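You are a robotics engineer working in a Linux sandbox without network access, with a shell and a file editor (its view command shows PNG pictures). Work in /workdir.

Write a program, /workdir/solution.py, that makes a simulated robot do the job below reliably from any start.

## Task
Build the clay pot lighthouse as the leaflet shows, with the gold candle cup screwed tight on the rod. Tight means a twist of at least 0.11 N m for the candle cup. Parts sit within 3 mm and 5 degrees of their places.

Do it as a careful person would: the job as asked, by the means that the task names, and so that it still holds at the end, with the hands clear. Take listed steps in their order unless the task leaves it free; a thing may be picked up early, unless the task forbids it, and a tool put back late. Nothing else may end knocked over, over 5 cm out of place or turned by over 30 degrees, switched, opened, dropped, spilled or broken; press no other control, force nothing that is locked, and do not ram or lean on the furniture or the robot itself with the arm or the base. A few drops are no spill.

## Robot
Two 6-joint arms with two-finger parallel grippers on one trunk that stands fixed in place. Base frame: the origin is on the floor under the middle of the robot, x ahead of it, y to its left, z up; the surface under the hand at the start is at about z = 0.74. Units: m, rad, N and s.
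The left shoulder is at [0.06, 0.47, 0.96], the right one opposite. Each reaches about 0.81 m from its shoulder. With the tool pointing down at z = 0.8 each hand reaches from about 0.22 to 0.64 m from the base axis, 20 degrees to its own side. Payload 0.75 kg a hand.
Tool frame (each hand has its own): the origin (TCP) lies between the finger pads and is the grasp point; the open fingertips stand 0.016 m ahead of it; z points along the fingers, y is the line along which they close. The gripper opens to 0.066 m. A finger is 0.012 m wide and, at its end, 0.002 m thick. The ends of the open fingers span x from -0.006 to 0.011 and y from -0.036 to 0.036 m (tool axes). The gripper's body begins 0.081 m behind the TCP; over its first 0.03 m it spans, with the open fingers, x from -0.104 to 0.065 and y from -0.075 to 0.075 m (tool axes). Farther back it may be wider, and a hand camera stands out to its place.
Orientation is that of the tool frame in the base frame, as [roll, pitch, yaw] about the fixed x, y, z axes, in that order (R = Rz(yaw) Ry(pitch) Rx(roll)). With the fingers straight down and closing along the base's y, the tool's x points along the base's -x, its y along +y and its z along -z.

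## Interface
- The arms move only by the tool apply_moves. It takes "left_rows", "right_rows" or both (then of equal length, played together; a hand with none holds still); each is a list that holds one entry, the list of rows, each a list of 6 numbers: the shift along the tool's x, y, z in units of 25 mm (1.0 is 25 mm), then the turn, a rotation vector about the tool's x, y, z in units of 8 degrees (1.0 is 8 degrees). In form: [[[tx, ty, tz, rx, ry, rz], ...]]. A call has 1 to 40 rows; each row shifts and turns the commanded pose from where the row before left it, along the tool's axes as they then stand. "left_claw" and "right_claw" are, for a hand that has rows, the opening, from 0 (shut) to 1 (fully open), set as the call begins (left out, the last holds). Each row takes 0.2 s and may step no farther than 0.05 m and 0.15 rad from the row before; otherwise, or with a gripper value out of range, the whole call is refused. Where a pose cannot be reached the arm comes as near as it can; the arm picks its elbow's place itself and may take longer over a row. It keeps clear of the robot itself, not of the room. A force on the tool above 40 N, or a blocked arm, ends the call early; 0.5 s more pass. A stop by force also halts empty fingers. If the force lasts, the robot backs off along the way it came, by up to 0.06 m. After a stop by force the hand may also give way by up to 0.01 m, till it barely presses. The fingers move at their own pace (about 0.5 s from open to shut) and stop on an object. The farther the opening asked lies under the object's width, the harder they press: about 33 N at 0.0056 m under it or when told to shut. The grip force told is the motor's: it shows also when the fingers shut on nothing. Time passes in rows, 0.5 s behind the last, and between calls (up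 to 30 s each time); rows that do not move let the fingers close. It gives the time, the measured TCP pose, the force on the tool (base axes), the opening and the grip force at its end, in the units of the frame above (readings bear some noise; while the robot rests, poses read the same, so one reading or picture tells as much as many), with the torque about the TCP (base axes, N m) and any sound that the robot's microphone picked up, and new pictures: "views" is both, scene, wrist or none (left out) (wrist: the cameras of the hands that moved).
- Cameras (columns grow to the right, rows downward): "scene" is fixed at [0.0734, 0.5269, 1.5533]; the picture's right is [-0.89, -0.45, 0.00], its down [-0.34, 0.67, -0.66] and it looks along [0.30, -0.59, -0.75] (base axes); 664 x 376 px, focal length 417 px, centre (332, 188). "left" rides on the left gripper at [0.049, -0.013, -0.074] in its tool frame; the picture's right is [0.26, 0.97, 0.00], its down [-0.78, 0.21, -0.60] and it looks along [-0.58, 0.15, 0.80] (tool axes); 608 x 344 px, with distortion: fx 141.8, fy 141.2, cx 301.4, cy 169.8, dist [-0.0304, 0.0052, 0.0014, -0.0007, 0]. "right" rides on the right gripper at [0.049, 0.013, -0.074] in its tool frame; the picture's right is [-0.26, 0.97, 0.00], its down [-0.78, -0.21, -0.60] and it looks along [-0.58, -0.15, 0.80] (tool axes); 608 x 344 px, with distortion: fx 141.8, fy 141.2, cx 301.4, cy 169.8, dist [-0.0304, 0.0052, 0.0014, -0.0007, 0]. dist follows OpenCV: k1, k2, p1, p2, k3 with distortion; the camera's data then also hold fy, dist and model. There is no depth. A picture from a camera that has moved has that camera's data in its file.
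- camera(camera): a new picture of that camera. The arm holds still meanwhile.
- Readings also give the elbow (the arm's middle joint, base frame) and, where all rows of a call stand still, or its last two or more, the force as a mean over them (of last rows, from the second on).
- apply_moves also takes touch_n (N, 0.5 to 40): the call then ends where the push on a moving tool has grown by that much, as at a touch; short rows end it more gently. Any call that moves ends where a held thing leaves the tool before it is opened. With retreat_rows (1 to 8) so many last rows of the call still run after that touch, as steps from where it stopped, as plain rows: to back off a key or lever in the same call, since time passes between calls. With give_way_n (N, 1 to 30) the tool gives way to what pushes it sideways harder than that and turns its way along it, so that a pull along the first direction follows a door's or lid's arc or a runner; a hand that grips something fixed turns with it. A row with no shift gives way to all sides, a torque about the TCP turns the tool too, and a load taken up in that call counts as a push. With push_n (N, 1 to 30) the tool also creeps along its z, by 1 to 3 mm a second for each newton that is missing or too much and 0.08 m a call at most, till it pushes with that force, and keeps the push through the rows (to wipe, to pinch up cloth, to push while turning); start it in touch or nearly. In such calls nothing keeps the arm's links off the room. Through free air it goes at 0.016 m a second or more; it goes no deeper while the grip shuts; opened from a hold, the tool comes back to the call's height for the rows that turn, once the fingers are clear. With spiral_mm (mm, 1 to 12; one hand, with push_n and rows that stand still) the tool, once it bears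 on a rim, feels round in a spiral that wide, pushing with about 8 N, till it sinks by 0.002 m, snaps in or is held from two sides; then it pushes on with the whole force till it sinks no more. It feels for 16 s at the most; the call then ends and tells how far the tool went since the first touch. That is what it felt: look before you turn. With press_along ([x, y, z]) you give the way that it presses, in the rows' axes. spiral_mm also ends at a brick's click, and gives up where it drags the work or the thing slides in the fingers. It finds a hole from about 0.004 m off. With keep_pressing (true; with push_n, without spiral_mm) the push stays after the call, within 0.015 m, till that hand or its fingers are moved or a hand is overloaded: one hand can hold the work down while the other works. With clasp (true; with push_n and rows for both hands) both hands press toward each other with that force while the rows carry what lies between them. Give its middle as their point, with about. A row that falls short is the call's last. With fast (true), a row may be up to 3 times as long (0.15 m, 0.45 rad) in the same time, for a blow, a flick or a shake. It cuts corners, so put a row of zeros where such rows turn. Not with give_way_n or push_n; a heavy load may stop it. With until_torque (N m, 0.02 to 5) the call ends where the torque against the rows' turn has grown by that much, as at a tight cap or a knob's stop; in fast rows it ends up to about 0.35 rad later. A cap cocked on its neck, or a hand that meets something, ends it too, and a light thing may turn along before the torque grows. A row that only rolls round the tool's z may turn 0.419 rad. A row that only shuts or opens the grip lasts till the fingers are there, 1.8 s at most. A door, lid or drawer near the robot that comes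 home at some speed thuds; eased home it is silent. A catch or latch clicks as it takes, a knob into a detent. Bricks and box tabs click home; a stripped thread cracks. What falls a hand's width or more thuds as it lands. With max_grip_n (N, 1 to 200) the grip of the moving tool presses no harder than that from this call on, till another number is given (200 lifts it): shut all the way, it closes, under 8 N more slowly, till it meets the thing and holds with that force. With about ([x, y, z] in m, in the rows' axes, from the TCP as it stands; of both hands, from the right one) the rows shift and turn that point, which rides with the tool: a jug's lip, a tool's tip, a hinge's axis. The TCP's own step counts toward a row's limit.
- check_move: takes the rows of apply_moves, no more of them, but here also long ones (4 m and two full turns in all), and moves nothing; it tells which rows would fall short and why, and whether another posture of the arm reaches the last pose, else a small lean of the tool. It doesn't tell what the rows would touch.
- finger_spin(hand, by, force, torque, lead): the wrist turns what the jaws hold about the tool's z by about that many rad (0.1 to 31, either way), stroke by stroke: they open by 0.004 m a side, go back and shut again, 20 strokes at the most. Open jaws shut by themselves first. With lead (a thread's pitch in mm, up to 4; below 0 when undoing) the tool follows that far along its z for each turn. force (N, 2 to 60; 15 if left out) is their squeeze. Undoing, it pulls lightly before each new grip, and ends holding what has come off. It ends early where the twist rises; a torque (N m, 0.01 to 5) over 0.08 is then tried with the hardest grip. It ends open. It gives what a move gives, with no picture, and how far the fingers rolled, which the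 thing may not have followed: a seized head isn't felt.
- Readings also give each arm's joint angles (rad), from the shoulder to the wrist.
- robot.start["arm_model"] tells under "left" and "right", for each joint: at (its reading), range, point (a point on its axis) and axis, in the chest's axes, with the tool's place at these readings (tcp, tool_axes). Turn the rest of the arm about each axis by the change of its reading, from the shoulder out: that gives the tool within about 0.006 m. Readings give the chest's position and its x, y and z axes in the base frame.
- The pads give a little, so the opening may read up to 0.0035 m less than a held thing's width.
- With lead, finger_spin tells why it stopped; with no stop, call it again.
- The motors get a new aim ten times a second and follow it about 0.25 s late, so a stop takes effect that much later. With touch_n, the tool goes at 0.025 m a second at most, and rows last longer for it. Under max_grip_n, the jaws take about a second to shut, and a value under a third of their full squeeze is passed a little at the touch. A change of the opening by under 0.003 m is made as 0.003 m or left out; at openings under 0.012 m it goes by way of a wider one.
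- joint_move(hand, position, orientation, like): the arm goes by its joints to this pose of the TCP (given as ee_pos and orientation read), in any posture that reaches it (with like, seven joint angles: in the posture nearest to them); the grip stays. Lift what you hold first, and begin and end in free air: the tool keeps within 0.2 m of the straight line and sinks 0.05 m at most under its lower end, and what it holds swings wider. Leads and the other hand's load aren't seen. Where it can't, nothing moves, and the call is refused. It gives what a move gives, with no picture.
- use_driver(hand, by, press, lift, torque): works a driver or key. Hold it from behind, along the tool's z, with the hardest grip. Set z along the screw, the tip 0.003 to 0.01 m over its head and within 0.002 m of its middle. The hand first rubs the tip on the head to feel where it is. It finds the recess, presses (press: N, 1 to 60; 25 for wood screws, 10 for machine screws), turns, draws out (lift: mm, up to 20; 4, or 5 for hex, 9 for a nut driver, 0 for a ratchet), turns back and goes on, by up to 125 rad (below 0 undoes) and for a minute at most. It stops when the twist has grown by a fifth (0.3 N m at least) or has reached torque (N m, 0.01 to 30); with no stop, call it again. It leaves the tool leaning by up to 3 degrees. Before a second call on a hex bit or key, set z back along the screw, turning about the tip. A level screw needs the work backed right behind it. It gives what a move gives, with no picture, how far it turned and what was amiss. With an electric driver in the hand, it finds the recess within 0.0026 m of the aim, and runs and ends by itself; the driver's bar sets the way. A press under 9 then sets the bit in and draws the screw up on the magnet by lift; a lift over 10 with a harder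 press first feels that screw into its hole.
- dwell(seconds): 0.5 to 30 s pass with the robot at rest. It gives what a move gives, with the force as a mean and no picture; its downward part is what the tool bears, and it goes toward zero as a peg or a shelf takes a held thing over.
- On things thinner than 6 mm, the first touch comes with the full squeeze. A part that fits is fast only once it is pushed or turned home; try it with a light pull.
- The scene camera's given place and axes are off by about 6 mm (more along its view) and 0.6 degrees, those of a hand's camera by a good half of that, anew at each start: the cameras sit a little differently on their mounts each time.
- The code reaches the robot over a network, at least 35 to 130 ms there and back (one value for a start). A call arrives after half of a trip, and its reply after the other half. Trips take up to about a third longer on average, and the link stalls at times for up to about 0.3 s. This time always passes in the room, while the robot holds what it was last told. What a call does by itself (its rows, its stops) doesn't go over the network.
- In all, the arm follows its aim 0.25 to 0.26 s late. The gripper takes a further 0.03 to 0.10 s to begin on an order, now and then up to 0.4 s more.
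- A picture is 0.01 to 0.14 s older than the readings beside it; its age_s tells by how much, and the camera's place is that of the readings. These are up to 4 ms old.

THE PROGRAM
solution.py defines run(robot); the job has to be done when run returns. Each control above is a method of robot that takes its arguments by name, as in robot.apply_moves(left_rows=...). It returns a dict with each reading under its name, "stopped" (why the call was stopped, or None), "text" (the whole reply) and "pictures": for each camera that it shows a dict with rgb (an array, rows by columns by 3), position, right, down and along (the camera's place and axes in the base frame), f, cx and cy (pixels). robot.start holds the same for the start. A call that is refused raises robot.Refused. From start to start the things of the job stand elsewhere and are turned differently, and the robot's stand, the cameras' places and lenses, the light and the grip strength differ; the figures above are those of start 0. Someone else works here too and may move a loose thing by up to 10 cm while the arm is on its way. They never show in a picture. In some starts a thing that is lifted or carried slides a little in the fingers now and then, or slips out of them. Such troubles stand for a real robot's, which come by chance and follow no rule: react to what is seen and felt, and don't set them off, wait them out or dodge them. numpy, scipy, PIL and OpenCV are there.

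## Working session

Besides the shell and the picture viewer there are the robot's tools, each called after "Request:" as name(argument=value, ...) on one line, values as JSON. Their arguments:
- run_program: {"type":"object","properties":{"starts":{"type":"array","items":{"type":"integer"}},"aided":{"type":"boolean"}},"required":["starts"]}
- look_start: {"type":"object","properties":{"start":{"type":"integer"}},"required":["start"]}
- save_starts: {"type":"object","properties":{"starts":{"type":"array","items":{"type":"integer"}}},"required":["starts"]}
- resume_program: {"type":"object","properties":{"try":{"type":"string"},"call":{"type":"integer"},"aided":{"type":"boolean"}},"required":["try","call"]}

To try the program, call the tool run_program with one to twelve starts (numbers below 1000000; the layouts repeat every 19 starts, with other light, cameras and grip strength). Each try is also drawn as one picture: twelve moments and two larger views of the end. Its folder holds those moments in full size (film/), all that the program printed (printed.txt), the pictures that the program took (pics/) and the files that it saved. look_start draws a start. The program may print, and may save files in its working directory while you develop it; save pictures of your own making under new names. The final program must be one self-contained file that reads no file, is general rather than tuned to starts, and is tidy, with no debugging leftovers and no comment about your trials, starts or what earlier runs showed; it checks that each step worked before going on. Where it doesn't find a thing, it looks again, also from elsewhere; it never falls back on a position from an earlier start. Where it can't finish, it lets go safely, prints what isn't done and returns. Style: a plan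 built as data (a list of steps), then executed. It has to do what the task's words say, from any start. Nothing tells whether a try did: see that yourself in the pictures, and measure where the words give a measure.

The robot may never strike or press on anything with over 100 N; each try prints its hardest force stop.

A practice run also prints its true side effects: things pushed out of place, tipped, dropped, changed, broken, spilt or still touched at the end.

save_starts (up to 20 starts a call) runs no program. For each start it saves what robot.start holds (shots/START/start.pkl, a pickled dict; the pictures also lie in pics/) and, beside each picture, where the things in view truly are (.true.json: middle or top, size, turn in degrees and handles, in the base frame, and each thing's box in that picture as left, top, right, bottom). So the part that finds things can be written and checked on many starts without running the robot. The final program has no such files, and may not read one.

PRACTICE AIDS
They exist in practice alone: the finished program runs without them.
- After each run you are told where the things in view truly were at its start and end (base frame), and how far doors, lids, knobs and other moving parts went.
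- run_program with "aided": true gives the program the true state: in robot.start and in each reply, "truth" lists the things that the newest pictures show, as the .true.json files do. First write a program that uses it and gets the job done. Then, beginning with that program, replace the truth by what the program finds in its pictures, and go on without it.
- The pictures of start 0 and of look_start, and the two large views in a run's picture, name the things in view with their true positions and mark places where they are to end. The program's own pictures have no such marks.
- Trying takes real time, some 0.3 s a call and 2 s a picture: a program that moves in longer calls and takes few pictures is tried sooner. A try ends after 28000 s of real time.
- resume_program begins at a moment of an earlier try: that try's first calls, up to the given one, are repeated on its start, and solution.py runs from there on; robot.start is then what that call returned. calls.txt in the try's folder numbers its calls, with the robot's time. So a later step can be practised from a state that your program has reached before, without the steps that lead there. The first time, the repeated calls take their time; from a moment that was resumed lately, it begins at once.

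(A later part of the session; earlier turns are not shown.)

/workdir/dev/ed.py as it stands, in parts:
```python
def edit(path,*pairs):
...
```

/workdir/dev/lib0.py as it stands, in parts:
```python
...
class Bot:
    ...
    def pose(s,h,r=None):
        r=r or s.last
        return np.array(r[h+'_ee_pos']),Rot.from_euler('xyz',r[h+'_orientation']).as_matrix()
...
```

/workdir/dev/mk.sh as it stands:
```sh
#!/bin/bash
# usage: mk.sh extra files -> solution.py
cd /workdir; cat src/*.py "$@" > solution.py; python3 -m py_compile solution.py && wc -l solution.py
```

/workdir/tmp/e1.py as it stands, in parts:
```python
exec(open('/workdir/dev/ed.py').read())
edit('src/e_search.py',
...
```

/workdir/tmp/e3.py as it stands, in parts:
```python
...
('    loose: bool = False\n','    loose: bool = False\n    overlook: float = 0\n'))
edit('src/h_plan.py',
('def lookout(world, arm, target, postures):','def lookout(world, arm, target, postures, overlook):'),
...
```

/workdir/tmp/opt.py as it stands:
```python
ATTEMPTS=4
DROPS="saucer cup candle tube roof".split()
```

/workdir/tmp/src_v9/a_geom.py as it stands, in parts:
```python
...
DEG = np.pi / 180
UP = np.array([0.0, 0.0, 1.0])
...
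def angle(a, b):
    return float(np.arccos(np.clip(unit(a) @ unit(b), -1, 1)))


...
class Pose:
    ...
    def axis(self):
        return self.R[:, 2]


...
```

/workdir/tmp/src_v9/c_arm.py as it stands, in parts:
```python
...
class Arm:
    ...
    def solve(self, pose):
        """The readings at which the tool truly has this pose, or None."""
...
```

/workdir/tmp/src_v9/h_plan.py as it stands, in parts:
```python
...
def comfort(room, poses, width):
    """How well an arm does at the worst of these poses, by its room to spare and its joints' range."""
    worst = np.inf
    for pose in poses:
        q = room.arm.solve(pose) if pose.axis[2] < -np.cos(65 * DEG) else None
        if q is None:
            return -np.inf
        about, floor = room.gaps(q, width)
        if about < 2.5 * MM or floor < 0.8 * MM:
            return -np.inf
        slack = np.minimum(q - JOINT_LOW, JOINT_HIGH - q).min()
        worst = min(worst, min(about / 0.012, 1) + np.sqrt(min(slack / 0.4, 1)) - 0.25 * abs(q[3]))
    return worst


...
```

Request:
run_program(starts=[200,201,202,203,204,205,206,207,208,209,210,211], aided=false)

```text
start 200: the program ran to its end; ended at 965 s after 688 calls; force stops 0; side effects: none; picture: runs/036_start200/film.png
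truly, at the start (base frame, m): lighthouse base middle [0.478, -0.094, 0.83], turned 81.0 degrees; large red pot middle [0.343, 0.103, 0.777], turned -90.0 degrees; medium white pot middle [0.323, -0.209, 0.773], turned -175.0 degrees; small blue pot middle [0.494, 0.041, 0.769], turned -35.0 degrees; gallery saucer middle [0.436, -0.476, 0.746], turned -125.0 degrees; battery candle middle [0.319, -0.058, 0.765], turned -83.0 degrees; lantern tube middle [0.435, 0.128, 0.779], turned 169.0 degrees; lighthouse roof middle [0.497, -0.277, 0.77], turned 92.0 degrees; candle cup middle [0.361, -0.128, 0.76], turned 44.0 degrees; lighthouse project board middle [0.514, -0.101, 0.744], turned -86.0 degrees; lighthouse leaflet middle [0.688, -0.089, 0.882], turned -86.0 degrees
truly, at the end (base frame, m): lighthouse base middle [0.461, -0.142, 0.83], turned 47.0 degrees; large red pot middle [0.46, -0.143, 0.797], turned -87.0 degrees; medium white pot middle [0.461, -0.143, 0.841], turned 157.0 degrees; small blue pot middle [0.461, -0.142, 0.877], turned -37.0 degrees; gallery saucer middle [0.461, -0.141, 0.903], turned -106.0 degrees; lantern tube middle [0.462, -0.141, 0.931], turned -180.0 degrees; lighthouse roof middle [0.462, -0.141, 0.976], turned 107.0 degrees; lighthouse project board middle [0.514, -0.101, 0.744], turned -86.0 degrees; teal t-shirt middle [0.478, -0.689, 0.772], its own corners (two of the hem, then the upper outer ends) [[0.453, -0.716, 0.741], [0.463, -0.657, 0.741], [0.448, -0.598, 0.741], [0.522, -0.733, 0.741]], the middle of its top edge [0.493, -0.665, 0.801], 19% lying open
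The cup is tight, the wrist reads 0.28 N m.
The lighthouse is built.

start 201: the program ran to its end; ended at 967 s after 690 calls; force stops 0; side effects: none; picture: runs/036_start201/film.png
truly, at the start (base frame, m): lighthouse base middle [0.452, 0.026, 0.83], turned -93.0 degrees; large red pot middle [0.384, 0.254, 0.777], turned -96.0 degrees; medium white pot middle [0.338, -0.105, 0.773], turned 12.0 degrees; small blue pot middle [0.456, 0.147, 0.769], turned -54.0 degrees; gallery saucer middle [0.484, -0.253, 0.752], turned 22.0 degrees; battery candle middle [0.372, -0.219, 0.765], turned 132.0 degrees; lantern tube middle [0.411, 0.401, 0.77], turned 163.0 degrees; lighthouse roof middle [0.546, -0.109, 0.77], turned 168.0 degrees; candle cup middle [0.593, 0.347, 0.751], turned -127.0 degrees; lighthouse project board middle [0.532, 0.021, 0.744], turned -93.0 degrees; lighthouse leaflet middle [0.706, 0.011, 0.882], turned -93.0 degrees
truly, at the end (base frame, m): lighthouse base middle [0.346, 0.068, 0.83], turned -108.0 degrees; large red pot middle [0.345, 0.069, 0.797], turned -103.0 degrees; medium white pot middle [0.345, 0.069, 0.841], turned 65.0 degrees; small blue pot middle [0.345, 0.068, 0.877], turned -75.0 degrees; gallery saucer middle [0.345, 0.069, 0.903], turned 117.0 degrees; lantern tube middle [0.345, 0.068, 0.931], turned 119.0 degrees; lighthouse roof middle [0.345, 0.069, 0.976], turned -165.0 degrees; teal t-shirt middle [0.478, -0.488, 0.772], its own corners (two of the hem, then the upper outer ends) [[0.453, -0.516, 0.741], [0.464, -0.457, 0.741], [0.448, -0.398, 0.741], [0.523, -0.533, 0.741]], the middle of its top edge [0.493, -0.465, 0.801], 19% lying open
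The cup is tight, the wrist reads 0.31 N m.
The lighthouse is built.

start 202: the program ran to its end; ended at 953 s after 709 calls; force stops 0; side effects: none; picture: runs/036_start202/film.png
truly, at the start (base frame, m): lighthouse base middle [0.451, -0.085, 0.83], turned -95.0 degrees; large red pot middle [0.566, 0.15, 0.775], turned 102.0 degrees; medium white pot middle [0.371, -0.258, 0.773], turned -88.0 degrees; small blue pot middle [0.355, 0.232, 0.76], turned -141.0 degrees; gallery saucer middle [0.529, -0.379, 0.755], turned 29.0 degrees; battery candle middle [0.364, -0.367, 0.765], turned -165.0 degrees; lantern tube middle [0.47, 0.214, 0.77], turned 46.0 degrees; lighthouse roof middle [0.538, -0.282, 0.77], turned 23.0 degrees; candle cup middle [0.337, 0.096, 0.76], turned 21.0 degrees; lighthouse project board middle [0.527, -0.123, 0.744], turned -88.0 degrees
truly, at the end (base frame, m): lighthouse base middle [0.443, -0.101, 0.83], turned -129.0 degrees; large red pot middle [0.443, -0.101, 0.797], turned -5.0 degrees; medium white pot middle [0.444, -0.101, 0.841], turned -116.0 degrees; small blue pot middle [0.443, -0.102, 0.877], turned -130.0 degrees; gallery saucer middle [0.444, -0.101, 0.903], turned 30.0 degrees; lantern tube middle [0.444, -0.101, 0.931], turned -5.0 degrees; lighthouse roof middle [0.443, -0.101, 0.976], turned 45.0 degrees; teal t-shirt middle [0.478, -0.638, 0.772], its own corners (two of the hem, then the upper outer ends) [[0.453, -0.666, 0.741], [0.464, -0.607, 0.741], [0.448, -0.548, 0.741], [0.523, -0.683, 0.741]], the middle of its top edge [0.493, -0.615, 0.801], 19% lying open; lighthouse project board middle [0.527, -0.123, 0.744], turned -88.0 degrees
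Could not put on the blue pot: the blue is not where it was
The cup is tight, the wrist reads 0.30 N m.
The lighthouse is built.

start 203: the program ran to its end; ended at 945 s after 662 calls; force stops 0; side effects: none; picture: runs/036_start203/film.png
truly, at the start (base frame, m): lighthouse base middle [0.446, 0.025, 0.83], turned -94.0 degrees; large red pot middle [0.475, 0.277, 0.777], turned 10.0 degrees; medium white pot middle [0.328, -0.1, 0.773], turned -118.0 degrees; small blue pot middle [0.375, 0.155, 0.769], turned -94.0 degrees; gallery saucer middle [0.474, -0.253, 0.752], turned 17.0 degrees; battery candle middle [0.31, -0.198, 0.765], turned 155.0 degrees; lantern tube middle [0.466, 0.159, 0.779], turned 88.0 degrees; lighthouse roof middle [0.506, -0.105, 0.77], turned -94.0 degrees; candle cup middle [0.568, 0.184, 0.76], turned -7.0 degrees; lighthouse project board middle [0.525, 0.019, 0.744], turned -94.0 degrees; lighthouse leaflet middle [0.699, 0.006, 0.882], turned -94.0 degrees
truly, at the end (base frame, m): lighthouse base middle [0.331, 0.062, 0.83], turned -125.0 degrees; large red pot middle [0.33, 0.061, 0.797], turned -22.0 degrees; medium white pot middle [0.33, 0.061, 0.841], turned 180.0 degrees; small blue pot middle [0.33, 0.061, 0.877], turned -125.0 degrees; gallery saucer middle [0.33, 0.061, 0.903], turned 122.0 degrees; lantern tube middle [0.33, 0.062, 0.931], turned 68.0 degrees; lighthouse roof middle [0.33, 0.062, 0.976], turned -70.0 degrees; teal t-shirt middle [0.478, -0.539, 0.772], its own corners (two of the hem, then the upper outer ends) [[0.453, -0.566, 0.741], [0.463, -0.507, 0.741], [0.448, -0.448, 0.741], [0.522, -0.583, 0.741]], the middle of its top edge [0.493, -0.515, 0.801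], 19% lying open
The cup is tight, the wrist reads 0.23 N m.
The lighthouse is built.

start 204: the program ran to its end; ended at 983 s after 691 calls; force stops 0; side effects: none; picture: runs/036_start204/film.png
truly, at the start (base frame, m): lighthouse base middle [0.48, -0.008, 0.83], turned -90.0 degrees; large red pot middle [0.574, -0.129, 0.777], turned 101.0 degrees; medium white pot middle [0.444, -0.138, 0.773], turned 130.0 degrees; small blue pot middle [0.456, 0.308, 0.76], turned 42.0 degrees; gallery saucer middle [0.532, -0.362, 0.746], turned -128.0 degrees; battery candle middle [0.442, -0.233, 0.765], turned -90.0 degrees; lantern tube middle [0.515, 0.123, 0.779], turned 149.0 degrees; lighthouse roof middle [0.356, -0.32, 0.761], turned 120.0 degrees; candle cup middle [0.303, 0.266, 0.751], turned -6.0 degrees; lighthouse project board middle [0.56, -0.008, 0.744], turned -90.0 degrees; lighthouse leaflet middle [0.734, -0.008, 0.882], turned -90.0 degrees
truly, at the end (base frame, m): lighthouse base middle [0.359, 0.062, 0.83], turned -85.0 degrees; large red pot middle [0.358, 0.062, 0.797], turned 123.0 degrees; medium white pot middle [0.358, 0.062, 0.841], turned -173.0 degrees; small blue pot middle [0.358, 0.061, 0.877], turned -3.0 degrees; gallery saucer middle [0.359, 0.06, 0.903], turned -34.0 degrees; lantern tube middle [0.359, 0.061, 0.931], turned 133.0 degrees; lighthouse roof middle [0.36, 0.061, 0.976], turned -91.0 degrees; teal t-shirt middle [0.528, -0.539, 0.772], its own corners (two of the hem, then the upper outer ends) [[0.503, -0.566, 0.741], [0.513, -0.507, 0.741], [0.498, -0.448, 0.741], [0.572, -0.583, 0.741]], the middle of its top edge [0.543, -0.515, 0.801], 19% lying open
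Could not start the cup on the rod: the cup cannot be reached
The cup is tight, the wrist reads 0.23 N m.
The lighthouse is built.

start 205: the program ran to its end; ended at 1065 s after 769 calls; force stops 0; side effects: none; picture: runs/036_start205/film.png
truly, at the start (base frame, m): lighthouse base middle [0.487, -0.128, 0.83], turned -89.0 degrees; large red pot middle [0.491, 0.119, 0.777], turned -89.0 degrees; medium white pot middle [0.47, -0.261, 0.773], turned -19.0 degrees; small blue pot middle [0.358, -0.035, 0.769], turned -174.0 degrees; gallery saucer middle [0.589, -0.355, 0.755], turned 30.0 degrees; battery candle middle [0.431, -0.399, 0.763], turned 103.0 degrees; lantern tube middle [0.386, 0.048, 0.779], turned 156.0 degrees; lighthouse roof middle [0.595, -0.255, 0.77], turned 14.0 degrees; candle cup middle [0.41, 0.143, 0.756], turned -21.0 degrees; lighthouse project board middle [0.567, -0.127, 0.744], turned -89.0 degrees; lighthouse leaflet middle [0.74, -0.124, 0.882], turned -89.0 degrees
truly, at the end (base frame, m): lighthouse base middle [0.48, -0.134, 0.83], turned -103.0 degrees; large red pot middle [0.479, -0.134, 0.797], turned -166.0 degrees; medium white pot middle [0.481, -0.134, 0.841], turned -24.0 degrees; small blue pot middle [0.481, -0.134, 0.877], turned 150.0 degrees; gallery saucer middle [0.481, -0.135, 0.903], turned 39.0 degrees; lantern tube middle [0.48, -0.134, 0.931], turned 123.0 degrees; lighthouse roof middle [0.481, -0.135, 0.976], turned 30.0 degrees; teal t-shirt middle [0.528, -0.639, 0.772], its own corners (two of the hem, then the upper outer ends) [[0.503, -0.666, 0.741], [0.513, -0.607, 0.741], [0.498, -0.548, 0.741], [0.572, -0.683, 0.741]], the middle of its top edge [0.543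, -0.615, 0.801], 19% lying open; lighthouse project board middle [0.567, -0.127, 0.744], turned -89.0 degrees
The cup is tight, the wrist reads 0.28 N m.
The lighthouse is built.

start 206: the program ran to its end; ended at 906 s after 654 calls; force stops 0; side effects: none; picture: runs/036_start206/film.png
truly, at the start (base frame, m): lighthouse base middle [0.36, 0.099, 0.83], turned -117.0 degrees; large red pot middle [0.506, 0.433, 0.768], turned 152.0 degrees; medium white pot middle [0.428, -0.258, 0.764], turned 128.0 degrees; small blue pot middle [0.457, 0.309, 0.769], turned 104.0 degrees; gallery saucer middle [0.521, -0.237, 0.746], turned -86.0 degrees; battery candle middle [0.443, -0.031, 0.765], turned -89.0 degrees; lantern tube middle [0.361, 0.266, 0.779], turned 49.0 degrees; lighthouse roof middle [0.476, -0.113, 0.77], turned 81.0 degrees; candle cup middle [0.485, 0.112, 0.76], turned -166.0 degrees; lighthouse project board middle [0.51, 0.092, 0.744], turned -90.0 degrees; teal t-shirt middle [0.478, -0.439, 0.772], its own corners (two of the hem, then the upper outer ends) [[0.453, -0.466, 0.741], [0.463, -0.407, 0.741], [0.448, -0.348, 0.741], [0.522, -0.483, 0.741]], the middle of its top edge [0.493, -0.415, 0.801], 19% lying open; lighthouse leaflet middle [0.684, 0.092, 0.882], turned -90.0 degrees
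truly, at the end (base frame, m): lighthouse base middle [0.348, 0.113, 0.83], turned -129.0 degrees; large red pot middle [0.347, 0.112, 0.797], turned 95.0 degrees; medium white pot middle [0.347, 0.112, 0.841], turned -142.0 degrees; small blue pot middle [0.347, 0.112, 0.877], turned 47.0 degrees; gallery saucer middle [0.347, 0.112, 0.903], turned -14.0 degrees; lantern tube middle [0.348, 0.112, 0.931], turned 30.0 degrees; lighthouse roof middle [0.348, 0.112, 0.976], turned -145.0 degrees; teal t-shirt middle [0.478, -0.439, 0.772], its own corners (two of the hem, then the upper outer ends) [[0.453, -0.466, 0.741], [0.463, -0.407, 0.741], [0.448, -0.348, 0.741], [0.522, -0.483, 0.741]], the middle of its top edge [0.493, -0.415, 0.801], 19% lying open; lighthouse project board middle [0.51, 0.092, 0.744], turned -90.0 degrees
The cup is tight, the wrist reads 0.23 N m.
The lighthouse is built.

start 207: the program ran to its end; ended at 991 s after 684 calls; force stops 0; side effects: none; picture: runs/036_start207/film.png
truly, at the start (base frame, m): lighthouse base middle [0.48, 0.042, 0.83], turned -90.0 degrees; large red pot middle [0.527, 0.388, 0.768], turned -87.0 degrees; medium white pot middle [0.524, -0.183, 0.773], turned 66.0 degrees; small blue pot middle [0.42, 0.159, 0.769], turned -69.0 degrees; gallery saucer middle [0.544, -0.279, 0.746], turned -169.0 degrees; battery candle middle [0.355, 0.079, 0.765], turned 18.0 degrees; lantern tube middle [0.374, 0.256, 0.779], turned -68.0 degrees; lighthouse roof middle [0.515, -0.088, 0.77], turned 57.0 degrees; candle cup middle [0.407, 0.35, 0.751], turned -29.0 degrees; lighthouse project board middle [0.56, 0.042, 0.744], turned -90.0 degrees
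truly, at the end (base frame, m): lighthouse base middle [0.358, -0.059, 0.83], turned -113.0 degrees; large red pot middle [0.357, -0.06, 0.797], turned -96.0 degrees; medium white pot middle [0.357, -0.059, 0.841], turned 78.0 degrees; small blue pot middle [0.357, -0.059, 0.877], turned -46.0 degrees; gallery saucer middle [0.357, -0.059, 0.903], turned -145.0 degrees; lantern tube middle [0.358, -0.059, 0.931], turned -26.0 degrees; lighthouse roof middle [0.358, -0.059, 0.976], turned 71.0 degrees; teal t-shirt middle [0.528, -0.489, 0.772], its own corners (two of the hem, then the upper outer ends) [[0.503, -0.516, 0.741], [0.513, -0.457, 0.741], [0.498, -0.398, 0.741], [0.572, -0.533, 0.741]], the middle of its top edge [0.543, -0.465, 0.801], 19% lying open
The cup is tight, the wrist reads 0.24 N m.
Could not put the tube over the candle: stopped in row 11 (left hand): the held thing left the tool; the commanded pose is now the measured one
The lighthouse is built.

start 208: the program ran to its end; ended at 1323 s after 875 calls; force stops 0; side effects: none; picture: runs/036_start208/film.png
truly, at the start (base frame, m): lighthouse base middle [0.43, -0.008, 0.83], turned -90.0 degrees; large red pot middle [0.494, 0.207, 0.777], turned -94.0 degrees; medium white pot middle [0.381, -0.134, 0.773], turned -176.0 degrees; small blue pot middle [0.419, 0.325, 0.76], turned 127.0 degrees; gallery saucer middle [0.416, -0.345, 0.746], turned -83.0 degrees; battery candle middle [0.294, -0.042, 0.765], turned -178.0 degrees; lantern tube middle [0.407, 0.19, 0.779], turned 166.0 degrees; lighthouse roof middle [0.514, -0.24, 0.77], turned -61.0 degrees; candle cup middle [0.315, 0.263, 0.756], turned 9.0 degrees; lighthouse project board middle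 [0.51, -0.008, 0.744], turned -90.0 degrees; lighthouse leaflet middle [0.684, -0.008, 0.882], turned -90.0 degrees
truly, at the end (base frame, m): lighthouse base middle [0.357, 0.068, 0.83], turned -91.0 degrees; large red pot middle [0.358, 0.068, 0.797], turned -125.0 degrees; medium white pot middle [0.357, 0.068, 0.841], turned 137.0 degrees; small blue pot middle [0.357, 0.069, 0.877], turned 87.0 degrees; gallery saucer middle [0.357, 0.069, 0.903], turned -121.0 degrees; lantern tube middle [0.357, 0.069, 0.931], turned 150.0 degrees; lighthouse roof middle [0.357, 0.068, 0.976], turned -92.0 degrees; teal t-shirt middle [0.478, -0.539, 0.772], its own corners (two of the hem, then the upper outer ends) [[0.453, -0.566, 0.741], [0.463, -0.507, 0.741], [0.448, -0.448, 0.741], [0.522, -0.583, 0.741]], the middle of its top edge [0.493, -0.515, 0.801], 19% lying open
Could not put on the red pot: stopped in row 9 (left hand): the held thing left the tool; the commanded pose is now the measured one
Could not start the cup on the rod: stopped in row 9 (left hand): the held thing left the tool; the commanded pose is now the measured one
The cup is tight, the wrist reads 0.24 N m.
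Could not put the roof on the tube: stopped in row 10 (right hand): the held thing left the tool; the commanded pose is now the measured one
The lighthouse is built.

start 209: the program ran to its end; ended at 916 s after 672 calls; force stops 0; side effects: none; picture: runs/036_start209/film.png
truly, at the start (base frame, m): lighthouse base middle [0.48, -0.008, 0.83], turned -90.0 degrees; large red pot middle [0.46, 0.223, 0.777], turned -122.0 degrees; medium white pot middle [0.347, -0.324, 0.764], turned -108.0 degrees; small blue pot middle [0.595, 0.239, 0.769], turned -84.0 degrees; gallery saucer middle [0.563, -0.274, 0.754], turned 21.0 degrees; battery candle middle [0.361, -0.005, 0.765], turned 52.0 degrees; lantern tube middle [0.361, 0.087, 0.779], turned 3.0 degrees; lighthouse roof middle [0.443, -0.208, 0.77], turned 10.0 degrees; candle cup middle [0.441, 0.329, 0.751], turned -174.0 degrees; lighthouse project board middle [0.56, -0.008, 0.744], turned -90.0 degrees
truly, at the end (base frame, m): lighthouse base middle [0.408, -0.117, 0.83], turned -153.0 degrees; large red pot middle [0.406, -0.116, 0.797], turned 58.0 degrees; medium white pot middle [0.407, -0.116, 0.841], turned -150.0 degrees; small blue pot middle [0.407, -0.116, 0.877], turned -134.0 degrees; gallery saucer middle [0.407, -0.117, 0.903], turned -16.0 degrees; lantern tube middle [0.408, -0.117, 0.931], turned -13.0 degrees; lighthouse roof middle [0.407, -0.116, 0.976], turned -8.0 degrees; teal t-shirt middle [0.528, -0.539, 0.772], its own corners (two of the hem, then the upper outer ends) [[0.503, -0.566, 0.741], [0.513, -0.507, 0.741], [0.498, -0.448, 0.741], [0.572, -0.583, 0.741]], the middle of its top edge [0.543, -0.515, 0.801], 19% lying open
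The cup is tight, the wrist reads 0.26 N m.
The lighthouse is built.

start 210: the program ran to its end; ended at 911 s after 663 calls; force stops 0; side effects: none; picture: runs/036_start210/film.png
truly, at the start (base frame, m): lighthouse base middle [0.476, 0.017, 0.83], turned -71.0 degrees; large red pot middle [0.509, 0.165, 0.777], turned 144.0 degrees; medium white pot middle [0.364, 0.152, 0.773], turned 1.0 degrees; small blue pot middle [0.431, -0.106, 0.769], turned -24.0 degrees; gallery saucer middle [0.472, -0.364, 0.746], turned 171.0 degrees; battery candle middle [0.542, -0.267, 0.765], turned 84.0 degrees; lantern tube middle [0.313, 0.263, 0.777], turned 11.0 degrees; lighthouse roof middle [0.468, -0.187, 0.77], turned -5.0 degrees; candle cup middle [0.466, 0.344, 0.751], turned 17.0 degrees; lighthouse project board middle [0.51, -0.008, 0.744], turned -90.0 degrees
truly, at the end (base frame, m): lighthouse base middle [0.325, -0.037, 0.83], turned -82.0 degrees; large red pot middle [0.325, -0.036, 0.797], turned 131.0 degrees; medium white pot middle [0.325, -0.038, 0.841], turned -18.0 degrees; small blue pot middle [0.326, -0.037, 0.877], turned -17.0 degrees; gallery saucer middle [0.326, -0.036, 0.903], turned -150.0 degrees; lantern tube middle [0.326, -0.036, 0.931], turned -125.0 degrees; lighthouse roof middle [0.327, -0.037, 0.976], turned 18.0 degrees; teal t-shirt middle [0.478, -0.539, 0.772], its own corners (two of the hem, then the upper outer ends) [[0.453, -0.566, 0.741], [0.463, -0.507, 0.741], [0.448, -0.448, 0.741], [0.522, -0.583, 0.741]], the middle of its top edge [0.493, -0.515, 0.801], 19% lying open
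The cup is tight, the wrist reads 0.23 N m.
The lighthouse is built.

start 211: the program ran to its end; ended at 916 s after 670 calls; force stops 0; side effects: none; picture: runs/036_start211/film.png
truly, at the start (base frame, m): lighthouse base middle [0.425, -0.043, 0.83], turned -91.0 degrees; large red pot middle [0.504, 0.201, 0.777], turned 145.0 degrees; medium white pot middle [0.358, -0.183, 0.773], turned -37.0 degrees; small blue pot middle [0.308, -0.061, 0.769], turned 45.0 degrees; gallery saucer middle [0.47, -0.197, 0.755], turned 23.0 degrees; battery candle middle [0.532, -0.391, 0.756], turned 174.0 degrees; lantern tube middle [0.391, 0.116, 0.779], turned 28.0 degrees; lighthouse roof middle [0.414, -0.385, 0.761], turned -23.0 degrees; candle cup middle [0.402, 0.251, 0.751], turned -112.0 degrees; lighthouse project board middle [0.505, -0.044, 0.744], turned -91.0 degrees; lighthouse leaflet middle [0.678, -0.046, 0.882], turned -91.0 degrees
truly, at the end (base frame, m): lighthouse base middle [0.415, -0.084, 0.83], turned -111.0 degrees; large red pot middle [0.414, -0.084, 0.797], turned 49.0 degrees; medium white pot middle [0.415, -0.085, 0.841], turned -52.0 degrees; small blue pot middle [0.416, -0.085, 0.877], turned 14.0 degrees; gallery saucer middle [0.416, -0.085, 0.903], turned 19.0 degrees; lantern tube middle [0.416, -0.085, 0.931], turned -15.0 degrees; lighthouse roof middle [0.416, -0.084, 0.976], turned 10.0 degrees; teal t-shirt middle [0.478, -0.589, 0.772], its own corners (two of the hem, then the upper outer ends) [[0.453, -0.616, 0.741], [0.463, -0.557, 0.741], [0.448, -0.498, 0.741], [0.522, -0.633, 0.741]], the middle of its top edge [0.493, -0.565, 0.801], 19% lying open
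The cup is tight, the wrist reads 0.24 N m.
The lighthouse is built.
```

```bash
cd /workdir; cp solution.py tmp/solution_v9.py; python3 dev/ends.py 036 200:0.461:-0.142 201:0.346:0.068 202:0.443:-0.101 203:0.331:0.062 204:0.359:0.062 205:0.48:-0.134 206:0.348:0.113 207:0.358:-0.059 208:0.357:0.068 209:0.408:-0.117 210:0.325:-0.037 211:0.415:-0.084; ls runs/036_start208
```

```text
calls.txt
film
film.png
pics
printed.txt
solution.py
```

View /workdir/tmp/ends.png

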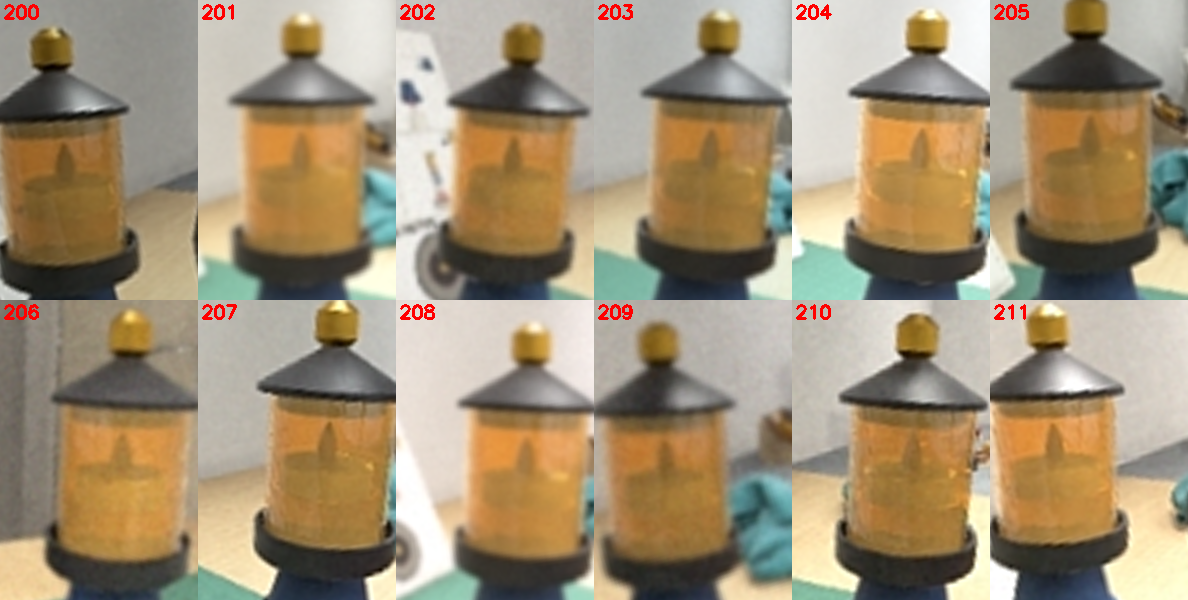

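View /workdir/runs/036_start208/film.png

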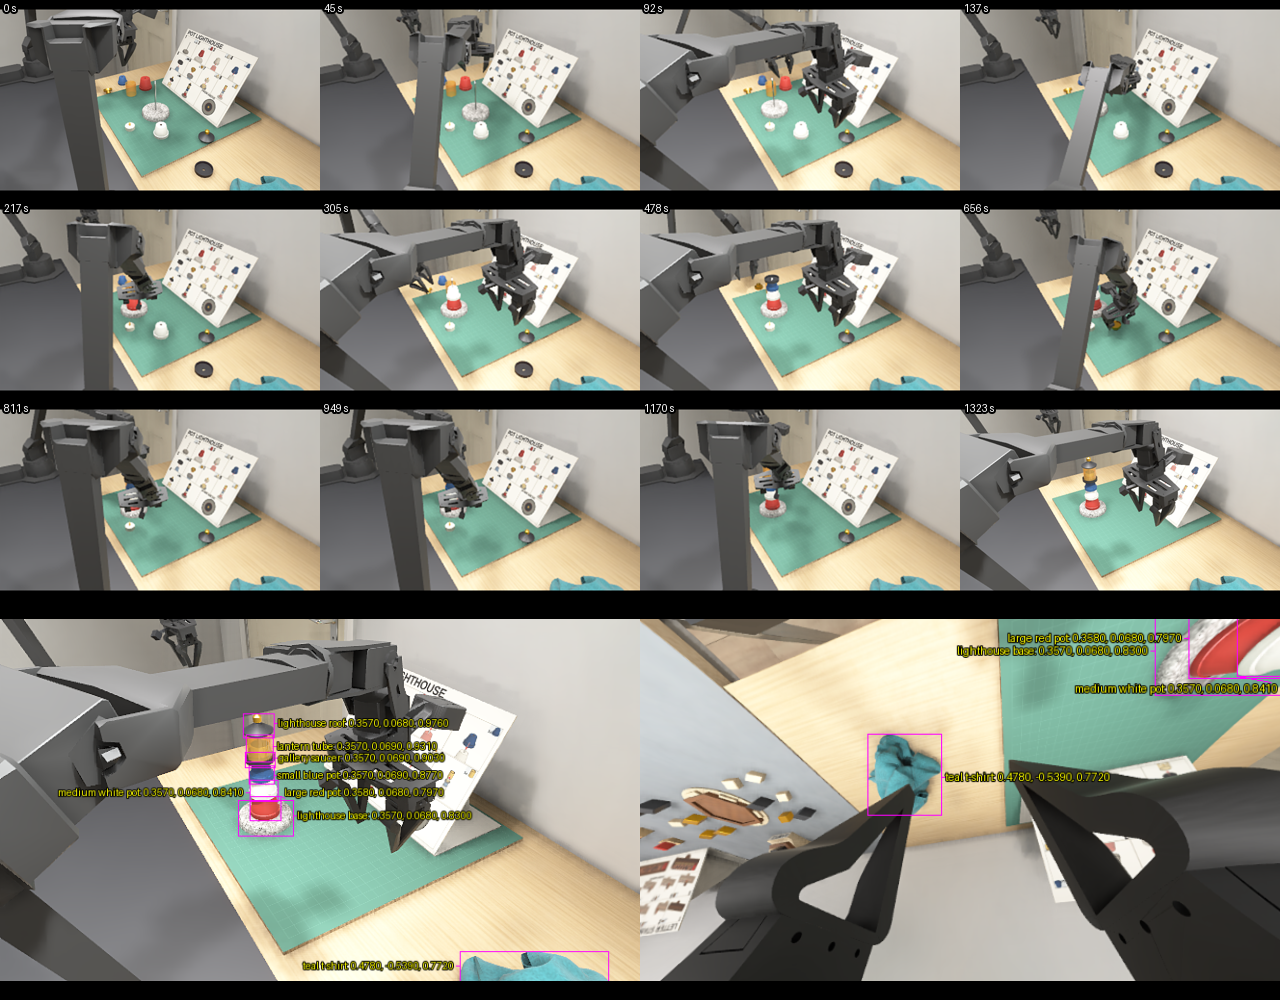

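```bash
cd /workdir; cat > tmp/e7.py <<'E'
exec(open('dev/ed.py').read())
edit('src/h_plan.py',
("""        q = room.arm.solve(pose) if pose.axis[2] < -np.cos(65 * DEG) else None
""","""        lean = angle(pose.axis, -UP)
        q = room.arm.solve(pose) if lean < 71 * DEG else None
"""),
("""        worst = min(worst, min(about / 0.012, 1) + np.sqrt(min(slack / 0.4, 1)) - 0.25 * abs(q[3]))
""","""        strain = 0.25 * abs(q[3]) + 5 * max(lean - 58 * DEG, 0)
        worst = min(worst, min(about / 0.012, 1) + np.sqrt(min(slack / 0.4, 1)) - strain)
"""))
E
python3 tmp/e7.py; echo "ATTEMPTS=4" > tmp/opt.py; dev/mk.sh dev/x_common.py tmp/opt.py dev/x_dev.py
```

```text
2456 solution.py
```

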